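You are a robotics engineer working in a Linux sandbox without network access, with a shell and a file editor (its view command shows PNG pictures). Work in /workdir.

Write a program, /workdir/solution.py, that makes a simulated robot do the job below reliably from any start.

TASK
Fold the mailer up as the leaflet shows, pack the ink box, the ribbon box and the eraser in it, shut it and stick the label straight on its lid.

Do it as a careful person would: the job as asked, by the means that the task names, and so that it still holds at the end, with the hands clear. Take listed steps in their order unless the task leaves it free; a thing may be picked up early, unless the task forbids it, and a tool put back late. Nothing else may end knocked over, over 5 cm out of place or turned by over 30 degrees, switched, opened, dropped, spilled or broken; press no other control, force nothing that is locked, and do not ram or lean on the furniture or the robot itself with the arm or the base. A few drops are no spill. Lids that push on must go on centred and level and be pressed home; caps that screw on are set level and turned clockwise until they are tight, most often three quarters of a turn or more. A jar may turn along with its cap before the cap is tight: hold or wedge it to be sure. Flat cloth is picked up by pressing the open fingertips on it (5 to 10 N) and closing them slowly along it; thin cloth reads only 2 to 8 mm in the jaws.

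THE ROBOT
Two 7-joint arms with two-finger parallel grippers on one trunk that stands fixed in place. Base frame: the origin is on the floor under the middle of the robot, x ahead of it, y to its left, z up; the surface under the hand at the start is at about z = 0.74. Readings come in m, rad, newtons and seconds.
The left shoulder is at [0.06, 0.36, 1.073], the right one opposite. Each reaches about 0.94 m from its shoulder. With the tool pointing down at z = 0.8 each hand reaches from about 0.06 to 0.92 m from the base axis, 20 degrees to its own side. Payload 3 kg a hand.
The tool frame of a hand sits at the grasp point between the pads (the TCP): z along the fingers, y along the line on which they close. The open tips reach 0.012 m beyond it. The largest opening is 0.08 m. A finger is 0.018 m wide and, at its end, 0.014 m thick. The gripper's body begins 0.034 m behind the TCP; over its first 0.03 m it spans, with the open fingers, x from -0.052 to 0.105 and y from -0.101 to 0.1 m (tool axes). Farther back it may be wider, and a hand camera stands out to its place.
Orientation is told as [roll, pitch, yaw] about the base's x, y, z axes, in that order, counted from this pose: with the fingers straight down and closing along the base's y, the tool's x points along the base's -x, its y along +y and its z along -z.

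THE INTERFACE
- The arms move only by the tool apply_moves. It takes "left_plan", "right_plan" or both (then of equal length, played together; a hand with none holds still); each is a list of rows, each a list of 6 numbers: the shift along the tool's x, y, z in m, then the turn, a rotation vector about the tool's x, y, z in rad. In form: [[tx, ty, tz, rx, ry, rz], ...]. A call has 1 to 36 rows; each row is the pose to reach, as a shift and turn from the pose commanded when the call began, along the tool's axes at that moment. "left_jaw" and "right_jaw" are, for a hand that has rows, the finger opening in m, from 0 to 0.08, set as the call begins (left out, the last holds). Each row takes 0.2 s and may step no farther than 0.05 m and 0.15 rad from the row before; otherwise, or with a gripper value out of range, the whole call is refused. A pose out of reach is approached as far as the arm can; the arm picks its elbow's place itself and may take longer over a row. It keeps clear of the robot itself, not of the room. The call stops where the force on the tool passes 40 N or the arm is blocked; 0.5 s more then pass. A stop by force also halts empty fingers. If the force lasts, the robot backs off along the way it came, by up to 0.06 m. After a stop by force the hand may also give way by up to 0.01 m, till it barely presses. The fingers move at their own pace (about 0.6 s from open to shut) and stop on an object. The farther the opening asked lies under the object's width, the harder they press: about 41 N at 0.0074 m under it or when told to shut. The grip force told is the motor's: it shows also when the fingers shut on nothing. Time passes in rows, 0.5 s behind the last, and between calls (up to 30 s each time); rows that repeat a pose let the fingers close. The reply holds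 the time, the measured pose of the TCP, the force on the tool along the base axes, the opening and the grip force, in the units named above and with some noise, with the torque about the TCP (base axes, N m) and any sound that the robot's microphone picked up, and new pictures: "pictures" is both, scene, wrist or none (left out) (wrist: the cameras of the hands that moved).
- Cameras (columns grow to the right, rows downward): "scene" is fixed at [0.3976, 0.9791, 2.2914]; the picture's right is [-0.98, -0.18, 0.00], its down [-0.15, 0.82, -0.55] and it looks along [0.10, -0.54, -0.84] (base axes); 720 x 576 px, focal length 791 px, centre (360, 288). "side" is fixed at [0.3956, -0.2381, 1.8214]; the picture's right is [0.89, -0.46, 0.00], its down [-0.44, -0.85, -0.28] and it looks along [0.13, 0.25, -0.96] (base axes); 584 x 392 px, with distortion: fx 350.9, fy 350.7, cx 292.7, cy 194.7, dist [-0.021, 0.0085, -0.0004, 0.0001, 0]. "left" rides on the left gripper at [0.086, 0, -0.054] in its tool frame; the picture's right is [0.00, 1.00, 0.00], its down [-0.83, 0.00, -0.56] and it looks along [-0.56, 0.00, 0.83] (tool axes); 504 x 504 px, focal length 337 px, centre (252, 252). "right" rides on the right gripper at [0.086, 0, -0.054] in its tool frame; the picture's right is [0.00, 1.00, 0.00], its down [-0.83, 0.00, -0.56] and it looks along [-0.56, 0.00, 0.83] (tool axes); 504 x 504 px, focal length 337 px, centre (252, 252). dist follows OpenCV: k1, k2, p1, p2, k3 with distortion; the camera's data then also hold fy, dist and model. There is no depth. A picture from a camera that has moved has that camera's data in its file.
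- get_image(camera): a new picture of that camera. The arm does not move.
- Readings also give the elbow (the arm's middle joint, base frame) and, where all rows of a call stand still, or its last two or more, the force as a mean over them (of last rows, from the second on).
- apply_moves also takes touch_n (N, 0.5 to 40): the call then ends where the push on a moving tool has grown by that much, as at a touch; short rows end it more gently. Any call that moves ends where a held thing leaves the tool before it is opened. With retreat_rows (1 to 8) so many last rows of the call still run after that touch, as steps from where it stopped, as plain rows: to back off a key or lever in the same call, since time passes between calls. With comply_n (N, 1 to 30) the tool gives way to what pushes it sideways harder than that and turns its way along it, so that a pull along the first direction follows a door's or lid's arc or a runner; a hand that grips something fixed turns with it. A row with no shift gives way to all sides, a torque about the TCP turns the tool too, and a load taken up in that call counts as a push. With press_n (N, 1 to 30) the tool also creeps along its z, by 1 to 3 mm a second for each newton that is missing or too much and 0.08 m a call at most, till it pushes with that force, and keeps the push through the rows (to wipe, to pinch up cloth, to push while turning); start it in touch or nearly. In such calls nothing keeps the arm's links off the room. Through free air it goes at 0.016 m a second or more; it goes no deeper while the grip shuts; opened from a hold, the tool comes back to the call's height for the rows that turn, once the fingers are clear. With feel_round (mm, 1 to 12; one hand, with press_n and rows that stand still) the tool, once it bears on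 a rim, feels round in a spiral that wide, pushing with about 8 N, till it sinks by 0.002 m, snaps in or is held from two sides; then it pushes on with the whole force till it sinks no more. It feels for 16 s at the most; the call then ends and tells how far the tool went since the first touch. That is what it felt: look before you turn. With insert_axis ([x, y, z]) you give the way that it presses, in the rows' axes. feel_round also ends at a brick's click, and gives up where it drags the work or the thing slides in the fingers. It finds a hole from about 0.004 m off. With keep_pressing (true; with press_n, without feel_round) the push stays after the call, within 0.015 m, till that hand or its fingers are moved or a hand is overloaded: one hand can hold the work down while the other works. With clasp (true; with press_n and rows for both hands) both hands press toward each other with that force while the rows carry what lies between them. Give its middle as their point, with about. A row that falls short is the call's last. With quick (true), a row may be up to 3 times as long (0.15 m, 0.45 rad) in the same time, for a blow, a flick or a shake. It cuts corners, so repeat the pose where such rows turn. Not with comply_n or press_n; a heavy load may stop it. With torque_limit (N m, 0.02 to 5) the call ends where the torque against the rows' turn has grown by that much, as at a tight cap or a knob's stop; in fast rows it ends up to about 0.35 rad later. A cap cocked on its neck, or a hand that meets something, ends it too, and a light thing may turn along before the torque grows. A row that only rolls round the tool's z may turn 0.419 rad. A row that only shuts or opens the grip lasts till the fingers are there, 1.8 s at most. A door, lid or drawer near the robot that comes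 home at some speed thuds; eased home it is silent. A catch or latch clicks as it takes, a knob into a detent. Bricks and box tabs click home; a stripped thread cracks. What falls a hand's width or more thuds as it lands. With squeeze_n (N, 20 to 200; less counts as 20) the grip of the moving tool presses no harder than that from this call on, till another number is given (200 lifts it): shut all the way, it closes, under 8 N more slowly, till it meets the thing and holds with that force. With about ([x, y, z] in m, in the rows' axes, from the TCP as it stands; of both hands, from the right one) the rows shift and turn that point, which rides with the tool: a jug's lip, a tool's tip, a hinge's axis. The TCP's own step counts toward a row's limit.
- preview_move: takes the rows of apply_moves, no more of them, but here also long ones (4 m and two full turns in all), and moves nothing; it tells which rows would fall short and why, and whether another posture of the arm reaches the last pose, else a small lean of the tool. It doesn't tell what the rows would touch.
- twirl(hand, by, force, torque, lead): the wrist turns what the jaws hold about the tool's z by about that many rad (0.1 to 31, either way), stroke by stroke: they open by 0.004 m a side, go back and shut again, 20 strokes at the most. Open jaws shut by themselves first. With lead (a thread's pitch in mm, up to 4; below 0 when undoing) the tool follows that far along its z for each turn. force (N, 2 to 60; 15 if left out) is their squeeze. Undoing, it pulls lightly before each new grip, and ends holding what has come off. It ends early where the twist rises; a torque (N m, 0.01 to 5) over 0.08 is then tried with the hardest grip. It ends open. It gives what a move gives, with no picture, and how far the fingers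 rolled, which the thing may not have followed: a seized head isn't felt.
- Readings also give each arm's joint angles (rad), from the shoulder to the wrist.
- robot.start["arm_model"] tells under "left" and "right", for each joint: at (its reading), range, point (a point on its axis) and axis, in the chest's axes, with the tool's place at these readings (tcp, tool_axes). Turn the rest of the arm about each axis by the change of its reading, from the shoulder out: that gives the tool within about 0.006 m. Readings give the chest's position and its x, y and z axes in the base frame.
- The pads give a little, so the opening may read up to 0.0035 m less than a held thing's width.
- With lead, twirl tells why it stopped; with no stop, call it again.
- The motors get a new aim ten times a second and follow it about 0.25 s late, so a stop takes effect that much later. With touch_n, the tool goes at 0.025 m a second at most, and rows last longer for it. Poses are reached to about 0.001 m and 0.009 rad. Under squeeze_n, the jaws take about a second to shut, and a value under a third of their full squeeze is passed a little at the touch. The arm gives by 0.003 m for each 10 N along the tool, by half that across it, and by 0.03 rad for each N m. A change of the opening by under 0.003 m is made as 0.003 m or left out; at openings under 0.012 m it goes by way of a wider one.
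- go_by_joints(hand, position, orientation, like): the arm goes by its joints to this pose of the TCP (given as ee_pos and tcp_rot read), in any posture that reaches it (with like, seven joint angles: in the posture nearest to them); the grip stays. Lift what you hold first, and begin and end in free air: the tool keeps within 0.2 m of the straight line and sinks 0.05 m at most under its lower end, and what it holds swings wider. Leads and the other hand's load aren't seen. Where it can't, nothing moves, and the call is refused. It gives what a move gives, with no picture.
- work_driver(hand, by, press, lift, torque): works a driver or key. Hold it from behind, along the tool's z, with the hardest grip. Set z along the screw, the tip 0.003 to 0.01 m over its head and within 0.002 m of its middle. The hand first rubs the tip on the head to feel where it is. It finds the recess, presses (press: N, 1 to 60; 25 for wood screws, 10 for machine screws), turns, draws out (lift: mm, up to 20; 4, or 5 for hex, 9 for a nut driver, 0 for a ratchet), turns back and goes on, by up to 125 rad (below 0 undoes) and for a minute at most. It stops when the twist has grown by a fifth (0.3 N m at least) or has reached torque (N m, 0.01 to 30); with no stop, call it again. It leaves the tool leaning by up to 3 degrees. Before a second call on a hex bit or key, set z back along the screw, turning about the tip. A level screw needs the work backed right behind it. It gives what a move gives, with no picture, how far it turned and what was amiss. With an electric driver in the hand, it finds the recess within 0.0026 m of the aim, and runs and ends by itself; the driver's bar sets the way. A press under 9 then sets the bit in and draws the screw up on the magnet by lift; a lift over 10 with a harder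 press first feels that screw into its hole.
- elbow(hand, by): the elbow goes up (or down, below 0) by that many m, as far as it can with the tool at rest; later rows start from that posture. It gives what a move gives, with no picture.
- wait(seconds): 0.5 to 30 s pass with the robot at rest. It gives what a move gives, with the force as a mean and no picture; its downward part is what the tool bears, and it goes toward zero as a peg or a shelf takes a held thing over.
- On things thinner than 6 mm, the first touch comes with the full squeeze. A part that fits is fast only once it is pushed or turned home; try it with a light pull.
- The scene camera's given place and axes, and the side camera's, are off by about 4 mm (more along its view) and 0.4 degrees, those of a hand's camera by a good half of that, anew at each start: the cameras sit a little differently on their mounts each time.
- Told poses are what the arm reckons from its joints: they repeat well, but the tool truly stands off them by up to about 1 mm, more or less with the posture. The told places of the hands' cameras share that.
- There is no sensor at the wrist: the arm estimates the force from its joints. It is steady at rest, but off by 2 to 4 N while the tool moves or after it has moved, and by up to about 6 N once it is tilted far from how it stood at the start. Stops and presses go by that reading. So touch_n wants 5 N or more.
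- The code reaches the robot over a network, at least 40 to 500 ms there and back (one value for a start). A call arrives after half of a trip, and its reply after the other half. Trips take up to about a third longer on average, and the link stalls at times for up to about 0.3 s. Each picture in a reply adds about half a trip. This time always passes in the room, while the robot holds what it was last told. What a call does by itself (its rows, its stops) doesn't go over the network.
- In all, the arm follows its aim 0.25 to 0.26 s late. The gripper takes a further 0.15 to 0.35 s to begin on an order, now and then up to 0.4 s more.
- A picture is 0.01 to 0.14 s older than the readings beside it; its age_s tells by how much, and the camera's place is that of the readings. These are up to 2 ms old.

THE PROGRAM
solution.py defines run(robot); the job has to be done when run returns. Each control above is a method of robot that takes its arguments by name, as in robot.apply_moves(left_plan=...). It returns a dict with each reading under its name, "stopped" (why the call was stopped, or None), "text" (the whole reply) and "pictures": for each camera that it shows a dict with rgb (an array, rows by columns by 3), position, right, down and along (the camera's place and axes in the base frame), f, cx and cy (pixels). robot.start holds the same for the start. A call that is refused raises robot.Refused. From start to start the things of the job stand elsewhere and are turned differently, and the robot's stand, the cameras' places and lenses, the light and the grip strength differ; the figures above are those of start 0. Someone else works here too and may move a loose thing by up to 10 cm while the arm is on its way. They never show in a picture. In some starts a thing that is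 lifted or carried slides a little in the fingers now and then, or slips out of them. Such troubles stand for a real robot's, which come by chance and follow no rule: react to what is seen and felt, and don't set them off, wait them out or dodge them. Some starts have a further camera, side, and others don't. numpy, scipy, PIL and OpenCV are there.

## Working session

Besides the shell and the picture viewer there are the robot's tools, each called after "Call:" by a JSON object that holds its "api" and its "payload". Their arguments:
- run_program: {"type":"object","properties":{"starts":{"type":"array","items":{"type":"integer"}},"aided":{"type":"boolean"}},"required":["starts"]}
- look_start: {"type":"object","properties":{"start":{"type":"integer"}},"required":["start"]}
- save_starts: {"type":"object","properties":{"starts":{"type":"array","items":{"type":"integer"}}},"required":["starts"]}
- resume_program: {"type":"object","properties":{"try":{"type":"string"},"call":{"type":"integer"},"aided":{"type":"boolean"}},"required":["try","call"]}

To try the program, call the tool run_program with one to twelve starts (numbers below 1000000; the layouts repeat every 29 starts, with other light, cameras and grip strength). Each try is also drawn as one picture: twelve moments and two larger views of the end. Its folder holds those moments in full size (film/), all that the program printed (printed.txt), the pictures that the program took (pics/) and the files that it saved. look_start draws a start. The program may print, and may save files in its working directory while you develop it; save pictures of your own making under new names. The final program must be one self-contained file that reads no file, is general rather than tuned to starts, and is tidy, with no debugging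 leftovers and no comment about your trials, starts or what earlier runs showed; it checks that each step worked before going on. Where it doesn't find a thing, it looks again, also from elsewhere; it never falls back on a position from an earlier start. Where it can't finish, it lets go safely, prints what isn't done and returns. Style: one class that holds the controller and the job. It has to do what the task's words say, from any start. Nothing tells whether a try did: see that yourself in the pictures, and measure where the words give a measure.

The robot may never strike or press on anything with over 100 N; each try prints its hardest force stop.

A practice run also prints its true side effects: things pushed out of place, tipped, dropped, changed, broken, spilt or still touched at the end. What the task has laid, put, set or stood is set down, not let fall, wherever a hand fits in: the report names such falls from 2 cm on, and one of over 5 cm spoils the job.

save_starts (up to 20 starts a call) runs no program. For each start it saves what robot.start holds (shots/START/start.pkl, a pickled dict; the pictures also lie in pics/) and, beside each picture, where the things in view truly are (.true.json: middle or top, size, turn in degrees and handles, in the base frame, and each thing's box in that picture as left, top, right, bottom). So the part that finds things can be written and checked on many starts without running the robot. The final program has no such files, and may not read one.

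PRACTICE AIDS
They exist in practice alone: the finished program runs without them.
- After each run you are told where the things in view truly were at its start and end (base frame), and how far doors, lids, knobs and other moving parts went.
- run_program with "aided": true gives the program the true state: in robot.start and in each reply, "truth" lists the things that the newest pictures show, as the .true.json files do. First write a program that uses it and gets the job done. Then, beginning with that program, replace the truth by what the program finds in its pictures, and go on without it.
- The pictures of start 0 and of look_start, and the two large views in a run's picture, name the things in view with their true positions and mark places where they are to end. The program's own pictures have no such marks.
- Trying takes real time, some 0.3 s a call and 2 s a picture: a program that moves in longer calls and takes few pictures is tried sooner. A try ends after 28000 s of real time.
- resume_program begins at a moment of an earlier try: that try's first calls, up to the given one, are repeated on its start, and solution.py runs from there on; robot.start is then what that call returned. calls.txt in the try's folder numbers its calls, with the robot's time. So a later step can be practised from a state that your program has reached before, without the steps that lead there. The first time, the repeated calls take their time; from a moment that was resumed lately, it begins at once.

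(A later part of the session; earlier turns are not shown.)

```bash
cd /workdir && ls && wc -l src/*.py dev/*.py && cat src/a_head.py src/b_motion.py
```

```text
__pycache__
dev
pics
runs
shots
solution.py
src
start0
tmp
  136 src/a_head.py
  108 src/b_motion.py
  205 src/c_vision.py
  303 src/d_table.py
  319 src/e_fold.py
    9 dev/cols.py
   12 dev/fk.py
   12 dev/layouts.py
  188 dev/lib.py
   70 dev/model.py
   14 dev/mont.py
   19 dev/rect.py
  217 dev/steps.py
   56 dev/stub.py
   22 dev/tops.py
   29 dev/vt.py
 1719 total
"""Folds the mailer, packs it, shuts it and labels it.

Lengths are in mm and angles in degrees. A hand's pose is a 4x4 matrix with the tool's axes
and its origin between the fingertips. The mailer's frame has its origin under the middle of
the base panel, y toward the lid and z up.
"""
import re

import cv2
import numpy as np
from scipy.optimize import least_squares
from scipy.spatial.transform import Rotation

TABLE = 740.0
TIP = 12.0
PIXEL = 0.5
HANDS = ('left', 'right')
SIGN = {'left': -1, 'right': 1}
DOWN = np.diag([1.0, -1.0, -1.0])
CAMERA = np.array([86.0, 0.0, -54.0 - TIP])
CAMERA_AXIS = np.array([-0.56, 0.0, 0.83])
POSTURE = [0.2, 0.3, 0.05, 1.95, 0.0, 1.0]

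CARD = 3.0
# name: parent, direction away from the hinge, the hinge's place in that direction, outline when flat
MIDDLE_PANELS = {
    'base': (None, None, None, [(93.3, -51.5), (93.3, 51.5)]),
    'front': ('base', (0, -1), 51.5, [(90, -107.5), (90, -51.5)]),
    'back': ('base', (0, 1), 51.5, [(90, 51.5), (90, 108.3)]),
    'lid': ('back', (0, 1), 108.3, [(82, 108.3), (82, 208)]),
    'tuck': ('lid', (0, 1), 208, [(76.5, 208), (76.5, 236), (74.5, 244.5), (70, 250.5), (62, 255.5), (54, 257)]),
}
EAR = [(90, 54), (132.5, 54), (136, 58), (136, 89), (113, 103.5), (90, 105)]
SIDE_PANELS = {
    'front ear': ('front', 90, [(x, -y) for x, y in EAR]),
    'back ear': ('back', 90, EAR),
    'wing': ('lid', 82, [(82, 110), (90, 111.5), (99, 116), (108, 123.5), (120, 138), (128.5, 152), (128.5, 183), (82, 199)]),
    'outer': ('base', 93.3, [(93.3, -52.5), (150.4, -52.5), (150.4, 52.5), (93.3, 52.5)]),
    'ridge': ('outer', 150.4, [(150.4, -48.5), (157.1, -48.5), (157.1, 48.5), (150.4, 48.5)]),
    'inner': ('ridge', 157.1, [(157.1, -48.3), (210, -45.7), (210, 45.7), (157.1, 48.3)]),
}
PANELS = {name: (parent, out, hinge, np.array(half + [(-x, y) for x, y in half[::-1]]))
          for name, (parent, out, hinge, half) in MIDDLE_PANELS.items()}
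PANELS.update({f'{side} {name}': (parent if parent in MIDDLE_PANELS else f'{side} {parent}', (sign, 0), hinge,
                                  np.array(outline) * [sign, 1])
               for side, sign in SIGN.items() for name, (parent, hinge, outline) in SIDE_PANELS.items()})
HINGES = list(PANELS)[1:]
ITEMS = {'ink box': (72, 44, 18), 'ribbon box': (76, 40, 17), 'eraser': (66, 30, 17)}

CELL = 5
GRID = np.stack(np.meshgrid(np.arange(100, 1050, CELL), np.arange(-700, 750, CELL), [TABLE], indexing='ij'), -1)[:, :, 0]
# What the hands sweep while they fold, in the mailer's frame: near the table, and lower than an item.
WORK_ZONE = [(90, -135), (305, -50), (305, 20), (250, 200), (125, 305), (25, 315)]
LOW_ZONE = [(90, -140), (280, -50), (280, 20), (150, 200), (40, 290)]
HAND_OUTLINE = np.array([(x, y, 0) for x in (-26, 26) for y in np.linspace(-102, 102, 9)]
                        + [(x, y, 0) for x in (-53, 65, 106) for y in (-19, 19)] + [(0, -102, 0), (0, 102, 0)])


def cos(degrees):
    return np.cos(np.radians(degrees))


def sin(degrees):
    return np.sin(np.radians(degrees))


def spin(vector):
    """The turn given by a rotation vector in rad."""
    return cv2.Rodrigues(np.asarray(vector, float))[0]


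def rot(axis, degrees):
    """The turn about the axis 'x', 'y' or 'z'."""
    return spin(np.radians(degrees) * np.eye(3)['xyz'.index(axis)])


def pose(point, turn=np.eye(3), at=(0, 0, 0)):
    """The pose with this turn whose own point `at` lies at `point`."""
    matrix = np.eye(4)
    matrix[:3, :3] = turn
    matrix[:3, 3] = np.asarray(point, float) - turn @ np.asarray(at, float)
    return matrix


def hand(azimuth, lean=0, roll=0):
    """Fingers down, camera toward `azimuth`; the body leans that way and rolls to its left."""
    return rot('z', azimuth) @ rot('y', lean) @ rot('x', -roll) @ DOWN


def flat(x, y, yaw):
    """A frame on the table."""
    return pose([x, y, TABLE], rot('z', yaw))


def polar(radius, degrees, across=0):
    """The point at `radius` along a ray and `across` behind it (clockwise)."""
    return np.array([radius * cos(degrees) + across * sin(degrees), radius * sin(degrees) - across * cos(degrees)])


def raised(target, height):
    return pose([0, 0, height]) @ target


def heading(matrix):
    return np.degrees(np.arctan2(matrix[1, 0], matrix[0, 0]))


def corners(*spans):
    return np.stack(np.meshgrid(*spans), -1).reshape(-1, len(spans))


def apply(matrix, points):
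    return np.asarray(points, float) @ matrix[:3, :3].T + matrix[:3, 3]


def wrap(degrees, period=360):
    return (degrees + period / 2) % period - period / 2


class MailerJob:
    """The controller of both arms and the job that they do."""

    def __init__(self, robot):
        self.robot = robot
        self.reading = robot.start
        self.aim = {name: self.measured(name) for name in HANDS}
        self.jaw = {}
        self.mount = {name: np.eye(4) for name in HANDS}
        self.grey = {}
        self.brown = {name: np.array([0.23, -0.015]) for name in HANDS}
        self.base = None
        self.main, self.other = 'right', 'left'
        self.items = {}
        self.edge = self.room = self.footing = None
        self.angle = dict.fromkeys(HINGES, 0.0)

    # ---------------------------------------------------------------- moving

    def measured(self, name):
        turn = Rotation.from_euler('xyz', self.reading[name + '_tcp_rot']).as_matrix() @ hand(180)
        return pose(1000 * np.array(self.reading[name + '_ee_pos']), turn, (0, 0, -TIP))

    def rows(self, name, poses):
        """The poses as rows of apply_moves."""
        shift = pose([0, 0, -TIP])
        start = np.linalg.inv(self.aim[name] @ shift)
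        steps = [start @ target @ shift for target in poses]
        return [[*(step[:3, 3] / 1000).tolist(), *Rotation.from_matrix(step[:3, :3]).as_rotvec().tolist()]
                for step in steps]

    def subdivide(self, paths, step, turn):
        """Paths of equal length whose rows are at most `step` mm and `turn` degrees apart."""
        legs = max(len(path) for path in paths.values())
        paths = {name: [self.aim[name], *path, *[path[-1]] * (legs - len(path))] for name, path in paths.items()}
        result = {name: [] for name in paths}
        for leg in range(legs):
            ends = {name: (path[leg], path[leg + 1]) for name, path in paths.items()}
            turns = {name: Rotation.from_matrix(a[:3, :3].T @ b[:3, :3]) for name, (a, b) in ends.items()}
            count = max(max(np.linalg.norm(b[:3, 3] - a[:3, 3]) / step, np.degrees(turns[name].magnitude()) / turn)
                        for name, (a, b) in ends.items())
            count = max(1, int(np.ceil(count - 1e-6)))
            for name, (a, b) in ends.items():
                for part in np.arange(1, count + 1) / count:
                    result[name].append(pose(a[:3, 3] + part * (b[:3, 3] - a[:3, 3]),
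                                             a[:3, :3] @ (turns[name] ** part).as_matrix()))
        return result

    def move(self, paths, step=30, turn=7, rest=1, jaws=None, **options):
        """Takes the hands through their poses. Returns whether a touch that was asked for ended it."""
        paths = {name: path + [path[-1]] * rest for name, path in self.subdivide(paths, step, turn).items()}
        orders = {}
        for name, opening in (jaws or {}).items():
            if self.jaw.get(name) != opening:
                self.jaw[name], orders[name + '_jaw'] = opening, opening / 1000
        while any(paths.values()):
            plans = {name: self.rows(name, path[:22]) for name, path in paths.items()}
            count = len(next(iter(plans.values())))
            self.reading = self.robot.apply_moves(**{name + '_plan': rows for name, rows in plans.items()},
                                                  **orders, **options)
            orders, stop = {}, self.reading['stopped']
            short = 'out of reach' in self.reading['text']
            for name, path in paths.items():
                self.aim[name] = self.measured(name) if stop or short else path[count - 1]
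            if stop and 'as was asked' in stop:
                return True
            if stop and 'left the tool' in stop:
                count = int(re.search(r'row (\d+)', stop).group(1)) - 1
            elif stop or short:
                raise RuntimeError(stop or 'a pose is out of reach')
            paths = {name: path[count:] for name, path in paths.items()}
        return False

    def settle(self, targets, **options):
        """Moves through free air and takes up what the hands stand off their aim."""
        self.move({name: [target] for name, target in targets.items()}, step=20, rest=2, **options)
        for name in targets:
            if np.linalg.norm((self.measured(name) - self.aim[name])[:3, 3]) < 3:
                self.aim[name] = self.measured(name)

    @staticmethod
    def twist(name, target):
        """The hand's heading, counted outward from straight ahead, in the range that its wrist can turn through."""
        side = np.cross(target[:3, 1], [0, 0, -1])
        return wrap(-SIGN[name] * np.degrees(np.arctan2(side[1], side[0])) - 125) + 125

    def travel(self, targets, height=110, **options):
        """Goes up, across and down; turns the way round that the wrist allows."""
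        paths = {}
        for name, target in targets.items():
            start = self.aim[name]
            far = np.linalg.norm((target - start)[:2, 3]) > 25 or abs(self.twist(name, target) - self.twist(name, start)) > 20
            first, last = (raised(end, max(TABLE + height - end[2, 3], 0) * far) for end in (start, target))
            turn = first[:3, :3] @ (Rotation.from_matrix(first[:3, :3].T @ last[:3, :3]) ** 0.5).as_matrix()
            if abs(self.twist(name, target) - self.twist(name, start)) > 140:
                turn = hand(-SIGN[name] * (self.twist(name, target) + self.twist(name, start)) / 2)
            paths[name] = [first, pose((first + last)[:3, 3] / 2, turn), last, target]
        self.move(paths, step=40, turn=8, **options)

    def withdraw(self, names=HANDS, **options):
        """Takes the hands out of the way, and back to the usual posture if a wrist has flipped."""
        self.travel({name: pose([480, -380 * SIGN[name], 1040], hand(180)) for name in names}, **options)
        for name in names:
            joints = self.reading[name + '_joint angles']
            if abs(joints[4]) > 1.2 or abs(joints[6]) > 1.5:
                self.repose(name, self.aim[name], POSTURE + [0.2])

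    def repose(self, name, target, like):
        angles = Rotation.from_matrix(target[:3, :3] @ hand(180).T).as_euler('xyz')
        self.reading = self.robot.go_by_joints(hand=name, position=(apply(target, (0, 0, -TIP)) / 1000).tolist(),
                                               orientation=angles.tolist(), like=like)
        self.aim[name] = self.measured(name)

    def recover(self, trouble):
        """Lets go and lifts both hands after a step has failed."""
        print('starting over after:', trouble)
        self.aim = {name: self.measured(name) for name in HANDS}
        for name in HANDS:
            if self.aim[name][2, 3] < TABLE + 150:
                self.let_go(name, 20)

    def viewpoint(self, target, turn, distance):
        """The pose from which the hand's camera looks at `target`."""
        return pose(target, turn, CAMERA + distance * CAMERA_AXIS)
```

```bash
cd /workdir && cat src/c_vision.py
```

```text
    # ---------------------------------------------------------------- seeing

    def camera(self, view):
        """The calibrated pose of the camera that took the picture."""
        return view['told'] @ self.mount[view['hand']]

    def project(self, view, points):
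        local = apply(np.linalg.inv(self.camera(view)), points)
        return view['f'] * local[..., :2] / np.maximum(local[..., 2:], 1) + (view['cx'], view['cy']) - PIXEL

    @staticmethod
    def sample(image, pixels, outside=0):
        pixels = pixels.astype(np.float32)
        return cv2.remap(image, pixels[..., 0], pixels[..., 1], cv2.INTER_LINEAR, borderValue=outside)

    @staticmethod
    def paint(image, pixels, value=1):
        """Fills the convex hull of the pixels."""
        cv2.fillConvexPoly(image, cv2.convexHull(np.round(16 * pixels.clip(-4000, 4000)).astype(np.int32)), value, shift=4)

    def hand_parts(self, name):
        """The corners of boxes that enclose the hand."""
        half = 500 * self.reading[name + '_opening']
        boxes = [[(-12, 12), (sign * (half - 2), sign * (half + depth)), span]
                 for sign in (-1, 1) for depth, span in ((18, (-20, 2)), (30, (-50, -18)))]
        boxes += [[(-30, 30), (-105, 105), (-115, -44)], [(-55, 108), (-22, 22), (-105, -50)],
                  [(-55, 55), (-55, 55), (-280, -115)]]
        return [apply(self.measured(name), corners(*box)) for box in boxes]

    def develop(self, name, picture):
        """A picture with its camera, its colours relative to the table's, and where no hand hides the view."""
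        axes = np.array([picture['right'], picture['down'], picture['along']]).T
        view = {'hand': name, 'told': pose(1000 * np.array(picture['position']), Rotation.from_matrix(axes).as_matrix()),
                'f': picture['f'], 'cx': picture['cx'], 'cy': picture['cy']}
        hidden = np.zeros(picture['rgb'].shape[:2], np.uint8)
        ahead = np.linalg.inv(view['told'])
        for owner in HANDS:
            for part in self.hand_parts(owner)[:4 if owner == name else None]:
                if apply(ahead, part)[:, 2].min() > 5:
                    self.paint(hidden, self.project(view, part))
        view['clear'] = 1 - cv2.dilate(hidden, np.ones((9, 9), np.uint8))
        rgb = cv2.GaussianBlur(picture['rgb'].astype(np.float32), (0, 0), 0.7) + 2
        if name not in self.grey:
            pixels = self.project(view, GRID[(abs(GRID[..., 0] - 550) < 150) & (abs(GRID[..., 1]) < 500)][None])
            colours = self.sample(rgb, pixels)[self.sample(view['clear'], pixels) > 0]
            shares = colours / colours.sum(1, keepdims=True)
            grey = np.full(3, 1 / 3)
            for width in (0.07, 0.04, 0.02, 0.02):
                grey = np.median(shares[np.linalg.norm(shares - grey, axis=1) < width], axis=0)
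            self.grey[name] = 3 * grey
        rgb /= self.grey[name].astype(np.float32)
        view['light'] = rgb.mean(2)
        red, green, blue = np.moveaxis(rgb / view['light'][..., None], 2, 0)
        view['tint'] = np.dstack([(red - blue) / 2, (red + blue) / 2 - green])
        view['card'] = self.cardness(view)
        return view

    def look(self, names=HANDS):
        """Fresh views from these hands."""
        self.reading = self.robot.apply_moves(**{name + '_plan': [[0.0] * 6] for name in names}, pictures='wrist')
        return [self.develop(name, self.reading['pictures'][name]) for name in names]

    def cardness(self, view):
        """From 0 to 1: how much each pixel has the card's colour."""
        brown = self.brown[view['hand']]
        share = view['tint'] @ brown / (brown @ brown)
        aside = np.linalg.norm(view['tint'] - share[..., None] * brown, axis=2)
        return (np.clip((share - 0.3) / 0.4, 0, 1) * (aside < 0.1) * (share < 1.9)).astype(np.float32)

    @staticmethod
    def panel_frames(base, angle):
        frames = {'base': base}
        for name in HINGES:
            parent, (x, y), hinge, _ = PANELS[name]
            point = (x * hinge, y * hinge, CARD / 2)
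            frames[name] = frames[parent] @ pose(point, spin(np.radians(angle[name]) * np.array([y, -x, 0])), point)
        return frames

    @staticmethod
    def panel_corners(frames, name, height):
        outline = PANELS[name][3]
        return apply(frames[name], np.c_[outline, np.full(len(outline), height)])

    def silhouette(self, view, frames):
        mask = np.zeros_like(view['clear'])
        for name in frames:
            self.paint(mask, self.project(view, np.r_[self.panel_corners(frames, name, 0),
                                                      self.panel_corners(frames, name, CARD)]))
        return mask

    def outline_errors(self, view, frames, window):
        """Points on the model's outline, their panels, how far the card's edge is seen outside them (px),
        and how they move in that direction (px per mm)."""
        points, normals, owners = [], [], []
        for name in frames:
            outline = self.panel_corners(frames, name, CARD / 2)
            pixels = self.project(view, outline)
            edges = np.roll(pixels, -1, 0) - pixels
            lengths = np.linalg.norm(edges, axis=1) + 1e-9
            outward = edges[:, ::-1] * [1, -1] / lengths[:, None]
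            outward *= np.sign(((pixels - pixels.mean(0)) * outward).sum())
            for a, b, normal, length in zip(outline, np.roll(outline, -1, 0), outward, lengths):
                count = int(min(length, np.linalg.norm(b - a)) / 4)
                points.append(a + (np.arange(count)[:, None] + 0.5) / max(count, 1) * (b - a))
                normals += [normal] * count
                owners += [name] * count
        points, normals, owners = np.concatenate(points), np.array(normals), np.array(owners)
        pixels = self.project(view, points)
        slopes = np.stack([((self.project(view, points + 0.01 * step) - pixels) * normals).sum(1) * 100
                           for step in np.eye(3)], 1)
        thickness = abs((slopes * [frames[name][:3, 2] for name in owners]).sum(1)) * CARD / 2
        offsets = np.arange(-window, window) + 0.5
        lines = pixels[:, None] + (thickness[:, None] + offsets)[..., None] * normals[:, None]
        expected = self.sample(self.silhouette(view, frames), lines)
        keep = ((expected == (offsets < 0)) | (abs(offsets) < 2)).all(1) & self.sample(view['clear'], lines).all(1)
        errors = self.sample(view['card'], lines).sum(1) - window
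        return points[keep], owners[keep], errors[keep], slopes[keep]

    def fit(self, views, loose=(), calibrate=False, windows=(16, 16, 10, 10, 6, 6, 4, 4, 4)):
        """Fits the mailer's place, the `loose` hinges and, if asked, the cameras' mounts to the card's outline.
        Returns the share of the outline that agrees."""
        loose = list(loose)
        spreads = np.array([30, 30, 0.2] + [0.3] * len(loose) + ([3] * 3 + [0.005] * 3) * 2 * calibrate)
        carried = {name: [name] for name in PANELS}
        for name in HINGES[::-1]:
            carried[PANELS[name][0]] += carried[name]
        total = np.zeros(len(spreads))
        for window in windows:
            frames = self.panel_frames(self.base, self.angle)
            blocks, errors = [], []
            for view in views:
                points, owners, error, slopes = self.outline_errors(view, frames, window)
                block = np.zeros((len(points), len(spreads)))
                block[:, :2] = slopes[:, :2]
                block[:, 2] = np.cross(points - self.base[:3, 3], slopes)[:, 2]
                for column, name in enumerate(loose, 3):
                    _, (x, y), hinge, _ = PANELS[name]
                    arms = points - apply(frames[name], (x * hinge, y * hinge, CARD / 2))
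                    block[:, column] = (np.cross(arms, slopes) @ frames[name][:3, :3] @ (y, -x, 0)
                                        * np.isin(owners, carried[name]))
                if calibrate:
                    camera, first = self.camera(view), 3 + len(loose) + 6 * HANDS.index(view['hand'])
                    block[:, first:first + 3] = -slopes @ camera[:3, :3]
                    block[:, first + 3:first + 6] = -np.cross(points - camera[:3, 3], slopes) @ camera[:3, :3]
                blocks.append(block)
                errors.append(error)
            block, errors = np.concatenate(blocks), np.concatenate(errors)
            weights = 0.2 / (1 + (errors / (0.3 * window)) ** 2) ** (2 if window < 10 else 0.5)
            change = np.linalg.solve(block.T * weights @ block + np.diag(spreads ** -2.0),
                                     block.T @ (weights * errors) - total / spreads ** 2)
            total += change
            self.base = pose(self.base[:3, 3] + [*change[:2], 0], spin([0, 0, change[2]]) @ self.base[:3, :3])
            for name, step in zip(loose, change[3:]):
                self.angle[name] += np.degrees(step)
            for name, step in zip(HANDS, change[3 + len(loose):].reshape(-1, 6)):
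                self.mount[name] = self.mount[name] @ pose(step[:3], spin(step[3:]))
        return np.mean(abs(errors) < 2) if len(errors) > 30 else 0.0

    def overlap(self, views, angle):
        """How well the model with these hinge angles covers the card in the views."""
        frames = self.panel_frames(self.base, {**self.angle, **angle})
        return sum((2 * view['card'][self.silhouette(view, frames) & view['clear'] > 0] - 1).sum() for view in views)

    def find_item(self, views, item):
        """The item's frame, from the outline of its colour in the view that shows it best, or None."""
        length, width, height = ITEMS[item]
        block = corners((-length / 2, length / 2), (-width / 2, width / 2), (0, height))
        directions = np.array([cos(np.arange(0, 360, 10)), sin(np.arange(0, 360, 10))])
        best, found = 0.45, None
        for view in views:
            warm, pink = np.moveaxis(view['tint'], 2, 0)
            colour = {'ink box': warm < -0.07, 'ribbon box': (warm > 0.15) & (pink < -0.12), 'eraser': pink > 0.09}[item]
            colour = cv2.morphologyEx((colour & (view['light'] > 30)) * view['clear'], cv2.MORPH_OPEN, np.ones((3, 3), np.uint8))
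            pale = (view['light'] > 1.45 * np.median(view['light'])) & (view['card'] < 0.5)
            mask = cv2.morphologyEx((colour | pale) & view['clear'], cv2.MORPH_OPEN, np.ones((3, 3), np.uint8))
            count, labels = cv2.connectedComponents(cv2.morphologyEx(mask, cv2.MORPH_CLOSE, np.ones((5, 5), np.uint8)))
            votes = np.bincount(labels[colour > 0], minlength=count)[1:]
            for label in [1 + index for index in np.argsort(-votes)[:3] if votes[index] > 80]:
                pixels = np.argwhere(labels == label)[:, ::-1]
                centre = self.ground(view, pixels.mean(0), height)
                if not 100 < centre[0] < 1000 or abs(centre[1]) > 700:
                    continue
                reach = pixels @ directions
                trusted = self.sample(view['clear'], (pixels[reach.argmax(0)] + 3 * directions.T)[None])[0]

                def errors(guess):
                    shown = self.project(view, apply(flat(*guess[:3]), block))
                    return np.r_[((shown @ directions).max(0) - reach.max(0) + guess[3]) * (0.05 + trusted), guess[3]]

                place = flat(*min((least_squares(errors, [*centre[:2], yaw, 0], loss='soft_l1') for yaw in (0, 60, 120)),
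                                  key=lambda result: result.cost).x[:3])
                model, seen = np.zeros_like(mask), np.zeros_like(mask)
                self.paint(model, self.project(view, apply(place, block)))
                self.paint(seen, pixels)
                score = (model & seen).sum() / (model | seen).sum() * trusted.mean()
                if score > best:
                    best, found = score, place
        return found

    def ground(self, view, pixel, height):
        """Where the pixel's ray meets the level `height` above the table."""
        camera = self.camera(view)
        ray = camera[:3, :3] @ [*(pixel + PIXEL - (view['cx'], view['cy'])), view['f']]
        return camera[:3, 3] + ray * (TABLE + height - camera[2, 3]) / ray[2]
```

```bash
cd /workdir && cat src/d_table.py
```

```text
    # ---------------------------------------------------------------- the table

    @staticmethod
    def cells(points):
        """The map's column and row at these points."""
        return (np.asarray(points)[..., 1::-1] - GRID[0, 0, 1::-1]) / CELL

    def lookup(self, chart, points):
        column, row = np.moveaxis(np.round(self.cells(points)).astype(int), -1, 0)
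        return chart[row.clip(0, chart.shape[0] - 1), column.clip(0, chart.shape[1] - 1)]

    @staticmethod
    def distances(mask):
        """The distance of each cell from the mask, negative inside it."""
        mask = np.uint8(mask)
        return CELL * (cv2.distanceTransform(1 - mask, cv2.DIST_L2, 5) - cv2.distanceTransform(mask, cv2.DIST_L2, 5))

    def footprint(self, places):
        """The cells that the flat blank covers in any of these frames."""
        mask = np.zeros(GRID.shape[:2], np.uint8)
        for place in places:
            for name in PANELS:
                self.paint(mask, self.cells(self.panel_corners({name: place}, name, 0)))
        return mask

    def item_outline(self, item):
        length, width, _ = ITEMS[item]
        return apply(self.items[item], corners(np.linspace(-length, length, 5) / 2, np.linspace(-width, width, 3) / 2, [0]))

    def overview(self, shift=0):
        """Views of the whole table from above."""
        views = []
        for x, y, lean in ((400, 280, -28), (540, 150, -20)):
            self.travel({name: pose([x, shift - y * SIGN[name], 1250], hand(180, lean), CAMERA) for name in HANDS},
                        jaws=dict.fromkeys(HANDS, 80))
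            views += self.look()
        return views

    def find_blank(self, views):
        """Locates the flat blank anywhere on the table."""
        pixels = [self.project(view, GRID) for view in views]
        seen = sum(self.sample(view['clear'], at) for view, at in zip(views, pixels))
        card = sum(self.sample((2 * view['card'] - 1) * view['clear'], at) for view, at in zip(views, pixels))
        card = (card / np.maximum(seen, 1)).astype(np.float32)
        best, middle = -np.inf, 56
        for yaw in range(0, 360, 4):
            template = self.footprint([flat(*GRID[middle, middle, :2], yaw)])[:2 * middle + 1, :2 * middle + 1]
            score = cv2.filter2D(card, -1, template / template.sum(), borderType=cv2.BORDER_CONSTANT)
            if score.max() > best:
                best, self.base = score.max(), flat(*GRID.reshape(-1, 3)[score.argmax(), :2], yaw)
        if best < 0.5:
            return False
        for name in HANDS:
            own = [view for view in views if view['hand'] == name]
            frames = self.panel_frames(self.base, self.angle)
            tints = np.concatenate([view['tint'][cv2.erode(self.silhouette(view, frames) & view['clear'],
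                                                           np.ones((15, 15), np.uint8)) > 0] for view in own])
            if len(tints) > 500:
                self.brown[name] = np.median(tints, axis=0)
            for view in own:
                view['card'] = self.cardness(view)
        self.fit(views, windows=(12, 12, 8, 8))
        return True

    def chart(self, views):
        """Maps the table's near edge, the distance from things that must not be touched, and the distance
        from where the table is not free."""
        bare = np.zeros(GRID.shape[:2], np.uint8)
        for view in views:
            neutral = np.linalg.norm(cv2.blur(view['tint'], (5, 5)), axis=2) < 0.04
            light = view['light'] / np.median(view['light'][neutral & (view['clear'] > 0)])
            even = cv2.morphologyEx(np.log(light), cv2.MORPH_GRADIENT, np.ones((3, 3), np.uint8)) < 0.12
            mask = np.uint8(neutral & even & (light > 0.5) & (light < 1.4)) & view['clear']
            _, labels, stats, _ = cv2.connectedComponentsWithStats(cv2.erode(mask, np.ones((5, 5), np.uint8)), connectivity=4)
            mask = np.uint8((stats[:, cv2.CC_STAT_AREA] > 2500)[labels] & (labels > 0))
            bare |= self.sample(cv2.dilate(mask, np.ones((7, 7), np.uint8)), self.project(view, GRID))
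        loose = self.footprint([self.base])
        for item in self.items:
            self.paint(loose, self.cells(self.item_outline(item)))
        free = bare | cv2.dilate(loose, np.ones((7, 7), np.uint8))
        share = free[:, abs(GRID[0, :, 1]) < 450].mean(1) - 0.65
        first = np.cumsum(share[GRID[:, 0, 0] < 550][::-1])[::-1].argmax()
        self.edge = GRID[first, 0, 0]
        free[:first + 2] = 1
        blocked = cv2.morphologyEx(1 - free, cv2.MORPH_OPEN, np.ones((4, 4), np.uint8))
        _, regions = cv2.connectedComponents(1 - blocked, connectivity=4)
        blocked = regions != self.lookup(regions, self.base[:3, 3])
        blocked[GRID[..., 0] < 150] = True
        self.room = self.distances(blocked)
        self.footing = self.distances(blocked | (GRID[..., 0] < self.edge))

    def survey(self):
        """Finds the flat blank, the items and the free table; looks from elsewhere if one is missing."""
        for shift in (0, 90, -90):
            views = self.overview(shift)
            found = {item: self.find_item(views, item) for item in ITEMS}
            if self.find_blank(views) and all(place is not None for place in found.values()):
                self.items = found
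                return self.chart(views)
        raise RuntimeError('the blank and the three items were not all found')

    def rim(self, places):
        """Points along the flat blank's edge for each of the places (x, y, yaw)."""
        contour = max(cv2.findContours(self.footprint([flat(500, 0, 0)]), cv2.RETR_EXTERNAL, cv2.CHAIN_APPROX_NONE)[0],
                      key=len)[::3, 0]
        return self.spread(GRID[contour[:, 1], contour[:, 0], :2] - (500, 0), places)

    @staticmethod
    def spread(points, places):
        """The mailer's points (x, y) in the world for each of the places (x, y, yaw)."""
        x, y, yaw = np.moveaxis(np.asarray(places, float)[..., None], -2, 0)
        u, v = np.transpose(points)
        return np.stack([x + u * cos(yaw) - v * sin(yaw), y + u * sin(yaw) + v * cos(yaw)], -1)

    def work_place(self):
        """Where to fold: lid away from the robot, the hands' sweep clear, the front wall on the table."""
        places = corners(np.arange(330, 600, 5), np.arange(-40, 180, 5), [-90])
        zone = np.array(WORK_ZONE + [(-x, y) for x, y in WORK_ZONE[::-1]])
        zone = np.linspace(zone, np.roll(zone, 1, 0), 12).reshape(-1, 2)
        clearance = self.lookup(self.room, self.spread(zone, places)).min(1)
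        cost = (np.maximum(15 - clearance, 0) / 2) ** 2 + (np.maximum(self.edge + 140 - places[:, 0], 0) / 3) ** 2
        cost += (((places[:, :2] - (470, 20)) / (25, 40)) ** 2).sum(1)
        return places[cost.argmin()].astype(float)

    def route(self, goal):
        """Places that take the blank to the goal: slide, turn about its middle, slide."""
        middle = [(0, 45)]
        start = np.array([*self.base[:2, 3], heading(self.base)])
        ends = self.spread(middle, [start, goal])[:, 0]
        pivots = np.r_[ends, corners(np.arange(self.edge + 90, 720, 20), np.arange(-160, 280, 20))]
        short = wrap(goal[2] - start[2])
        best, lowest = None, np.inf
        for turn in (short, short - 360 * np.sign(short)):
            steps = np.linspace(0, 1, 2 + int(abs(turn) / 5))
            yaws = start[2] + turn * np.r_[np.zeros(12), steps, np.ones(12)]
            centres = np.concatenate([np.linspace(ends[0], pivots, 12, endpoint=False), [pivots] * len(steps),
                                      np.linspace(pivots, ends[1], 13)[1:]]).swapaxes(0, 1)
            routes = np.dstack([centres - self.spread(middle, np.c_[0 * yaws, 0 * yaws, yaws])[:, 0],
                                np.broadcast_to(yaws, centres.shape[:2])])
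            clearance = self.lookup(self.room, self.rim(routes)).min(2)
            cost = (np.maximum(25 - clearance, 0) ** 2).sum(1) + 2 * abs(turn)
            cost += np.linalg.norm(np.diff(centres, axis=1), axis=2).sum(1)
            if cost.min() < lowest:
                best, lowest = routes[cost.argmin()], cost.min()
        moving = np.r_[True, abs(np.diff(best, axis=0)).max(1) > 1e-6]
        return best[moving]

    def swept(self, route):
        """The distance from all that the blank and the fingers will pass over."""
        mask = self.footprint([flat(*place) for place in route])
        self.paint(mask, self.cells(self.spread(LOW_ZONE + [(-x, y) for x, y in LOW_ZONE], route[-1])))
        return self.distances(mask)

    def comfort(self, name, target):
        """How far (mm or degrees) a pose with the fingers down is from the limits of reach and of the wrist."""
        offset = target[:2, 3] - (60, -360 * SIGN[name])
        twist = self.twist(name, target) + SIGN[name] * np.degrees(np.arctan2(offset[1], offset[0]))
        return min(795 - np.linalg.norm(offset), 290 - twist, twist)

    def clearance(self, target):
        return self.lookup(self.room, apply(target, HAND_OUTLINE)).min()

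    def pins(self, route):
        """Fingertip poses in two opposite corners between ear and side flap, and how many places of the route
        they can take the blank through."""
        frames = [flat(*place) for place in route]
        options = []
        for across, along in ((1, 1), (1, -1), (-1, 1), (-1, -1)):
            choices = {}
            for name in HANDS:
                corner = SIGN[name] * np.array([across, along, 0])
                choices[name] = []
                for azimuth in (0, 90, 180, 270):
                    half = (14, 9, 0) if azimuth % 180 else (9, 14, 0)
                    pin = pose(corner * (np.array([137, 53.5, 0]) + half) + (0, 0, 1.9), hand(azimuth))
                    path = [frame @ pin for frame in frames]
                    margins = [min(self.clearance(target), self.comfort(name, target),
                                   -SIGN[name] * (target[1, 3] - frame[1, 3]) - 20) for target, frame in zip(path, frames)]
                    margins = np.minimum.accumulate(margins)
                    jumps = abs(np.diff([self.twist(name, target) for target in path], prepend=self.twist(name, path[0])))
                    margins[np.cumsum(jumps > 90) > 0] = -1
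                    choices[name].append((margins, pin, corner))
            for left in choices['left']:
                for right in choices['right']:
                    count = int((np.minimum(left[0], right[0]) > 0).sum())
                    ease = min(left[0][max(count - 1, 0)], 40) + min(right[0][max(count - 1, 0)], 40)
                    twists = [abs(self.twist(name, frames[count // 2] @ choice[1]) - 150)
                              for name, choice in zip(HANDS, (left, right))]
                    options.append((count + ease / 10 - sum(twists) / 200, count, {'left': left[1:], 'right': right[1:]}))
        return max((option for option in options if option[1] > 1), key=lambda option: option[0], default=(0, 0, None))[1:]

    def slide_blank(self, route):
        """Cages the blank between two shut fingertips and takes it along the route as far as the arms allow."""
        count, pins = self.pins(route)
        if not count:
            raise RuntimeError('no room to take hold of the blank')
        outside = {name: pose(corner * 9) @ pin for name, (pin, corner) in pins.items()}
        self.travel({name: self.base @ raised(outside[name], 90) for name in HANDS}, jaws=dict.fromkeys(HANDS, 0))
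        expected = self.base
        if self.fit(self.look()) < 0.4 or np.linalg.norm((self.base - expected)[:2, 3]) > 15:
            return
        self.settle({name: self.base @ raised(outside[name], 6) for name in HANDS})
        self.move({name: [self.base @ outside[name]] for name in HANDS}, step=1)
        self.move({name: [self.base @ pin] for name, (pin, _) in pins.items()}, step=4)
        frames = [flat(*place) for place in route[1:count]]
        self.move({name: [frame @ pin for frame in frames] for name, (pin, _) in pins.items()}, step=12, turn=3, rest=2)
        self.move({name: [frames[-1] @ outside[name], frames[-1] @ raised(outside[name], 10)] for name in HANDS}, step=6)

    # ---------------------------------------------------------------- the items

    def grip_pose(self, name, item, height, lengthwise):
        """The roomiest way to take the item, and the opening that it will read."""
        length, width, _ = ITEMS[item]
        others = [self.item_outline(other) for other in self.items if other != item]
        options = []
        for azimuth in (0, 180, 90, 270)[:4 if lengthwise and length < 70 else 2]:
            span = length if azimuth % 180 else width
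            for shift in (0, -12, 12)[:1 if azimuth % 180 else 3]:
                target = self.items[item] @ pose([shift, 0, height], hand(azimuth))
                fingers = apply(target, corners((-9, 9), np.array([-1, 1]) * (min(span + 22, 80) / 2 + 14), [0]))
                gap = min([np.linalg.norm((fingers[:, None] - other)[..., :2], axis=2).min() for other in others] + [99])
                margin = min(self.clearance(target), self.comfort(name, target), gap - 8, 20)
                options.append((margin - abs(shift) / 3 - 6 * (span == length) - abs(self.twist(name, target) - 150) / 60,
                                target, span))
        return max(options, key=lambda option: option[0])[1:]

    def pick(self, name, item, height, lengthwise=False):
        """Takes the item with the fingertips `height` above its bottom. Returns the hand's pose in the item's
        frame, or None if the item isn't where it was seen."""
        for _ in range(3):
            target, span = self.grip_pose(name, item, height, lengthwise)
            self.travel({name: raised(target, 85)}, jaws={name: 80})
            expected, found = self.items[item], self.find_item(self.look([name]), item)
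            if found is None:
                return None
            self.items[item] = found
            if np.linalg.norm((found - expected)[:2, 3]) < 20:
                break
        target, span = self.grip_pose(name, item, height, lengthwise)
        if abs(wrap(heading(target) - heading(self.aim[name]))) > 20:
            self.travel({name: raised(target, 85)})
        self.settle({name: raised(target, 25)}, jaws={name: min(span + 22, 80)})
        if self.move({name: [target]}, step=5, touch_n=7):
            return None
        self.move({name: [target]}, rest=5, jaws={name: 0})
        return np.linalg.inv(self.items[item]) @ target if self.holds(name, span) else None

    def holds(self, name, span):
        return abs(1000 * self.reading[name + '_opening'] - span) < 7

    def let_go(self, name, play=12):
        """Opens the jaws a little and lifts the hand off."""
        self.move({name: [self.aim[name]]}, rest=4, jaws={name: min(round(1000 * self.reading[name + '_opening']) + play, 80)})
        self.move({name: [raised(self.aim[name], 70)]}, step=20)

    def park(self, item, swept):
        """Sets an item down where nothing will pass."""
        name = 'left' if self.items[item][1, 3] > self.base[1, 3] else 'right'
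        self.withdraw([other for other in HANDS if other != name])
        grip = self.pick(name, item, 5, lengthwise=True)
        if grip is not None:
            here = self.aim[name]
            spots = GRID[::2, ::2].reshape(-1, 3)
            radius = np.linalg.norm(spots[:, :2] - (60, -360 * SIGN[name]), axis=1)
            cost = np.linalg.norm(spots[:, :2] - here[:2, 3], axis=1) + 2 * np.maximum(abs(radius - 500) - 130, 0)
            cost += 40 * np.maximum(60 - self.lookup(swept, spots), 0) + 40 * np.maximum(65 - self.lookup(self.footing, spots), 0)
            for other in self.items.keys() - {item}:
                cost += 40 * np.maximum(105 - np.linalg.norm(spots[:, :2] - self.items[other][:2, 3], axis=1), 0)
            outline = apply(here, HAND_OUTLINE) - here[:3, 3]
            cost += 20 * np.maximum(20 - self.lookup(self.room, spots[:, None] + outline).min(1), 0)
            ways = np.linspace(here[:3, 3], spots, 10)[1:, :, None]
            blocked = self.lookup(self.room, ways + outline).min((0, 2)) < 0
            best = (cost + 150 * blocked).argmin()
            there = pose([*spots[best, :2], here[2, 3]], here[:3, :3])
            lift = 90 if blocked[best] else 26
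            self.move({name: [raised(here, lift), raised(there, lift), raised(there, 8)]}, step=20)
            self.move({name: [raised(there, 0.5)]}, step=3, touch_n=6)
            self.items[item] = there @ np.linalg.inv(grip)
        self.let_go(name)

    def make_room(self):
        """Clears the items away and brings the blank to the place for folding."""
        goal = None
        for _ in range(10):
            self.survey()
            wanted = self.work_place()
            if goal is None or abs(wanted - goal).max() > 30:
                goal = wanted
            arrived = abs(self.base[:2, 3] - goal[:2]).max() < 10 and abs(wrap(heading(self.base) - goal[2])) < 3
            route = self.route(goal)
            swept = self.swept(route)
            crowding = [item for item in ITEMS if self.lookup(swept, self.item_outline(item)).min() < (0 if arrived else 12)]
            if arrived and not crowding:
                return
            try:
                for item in crowding:
                    self.park(item, swept)
                if not crowding:
                    self.slide_blank(route)
            except RuntimeError as trouble:
                self.recover(trouble)
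        raise RuntimeError('the blank could not be brought to a clear place')
```

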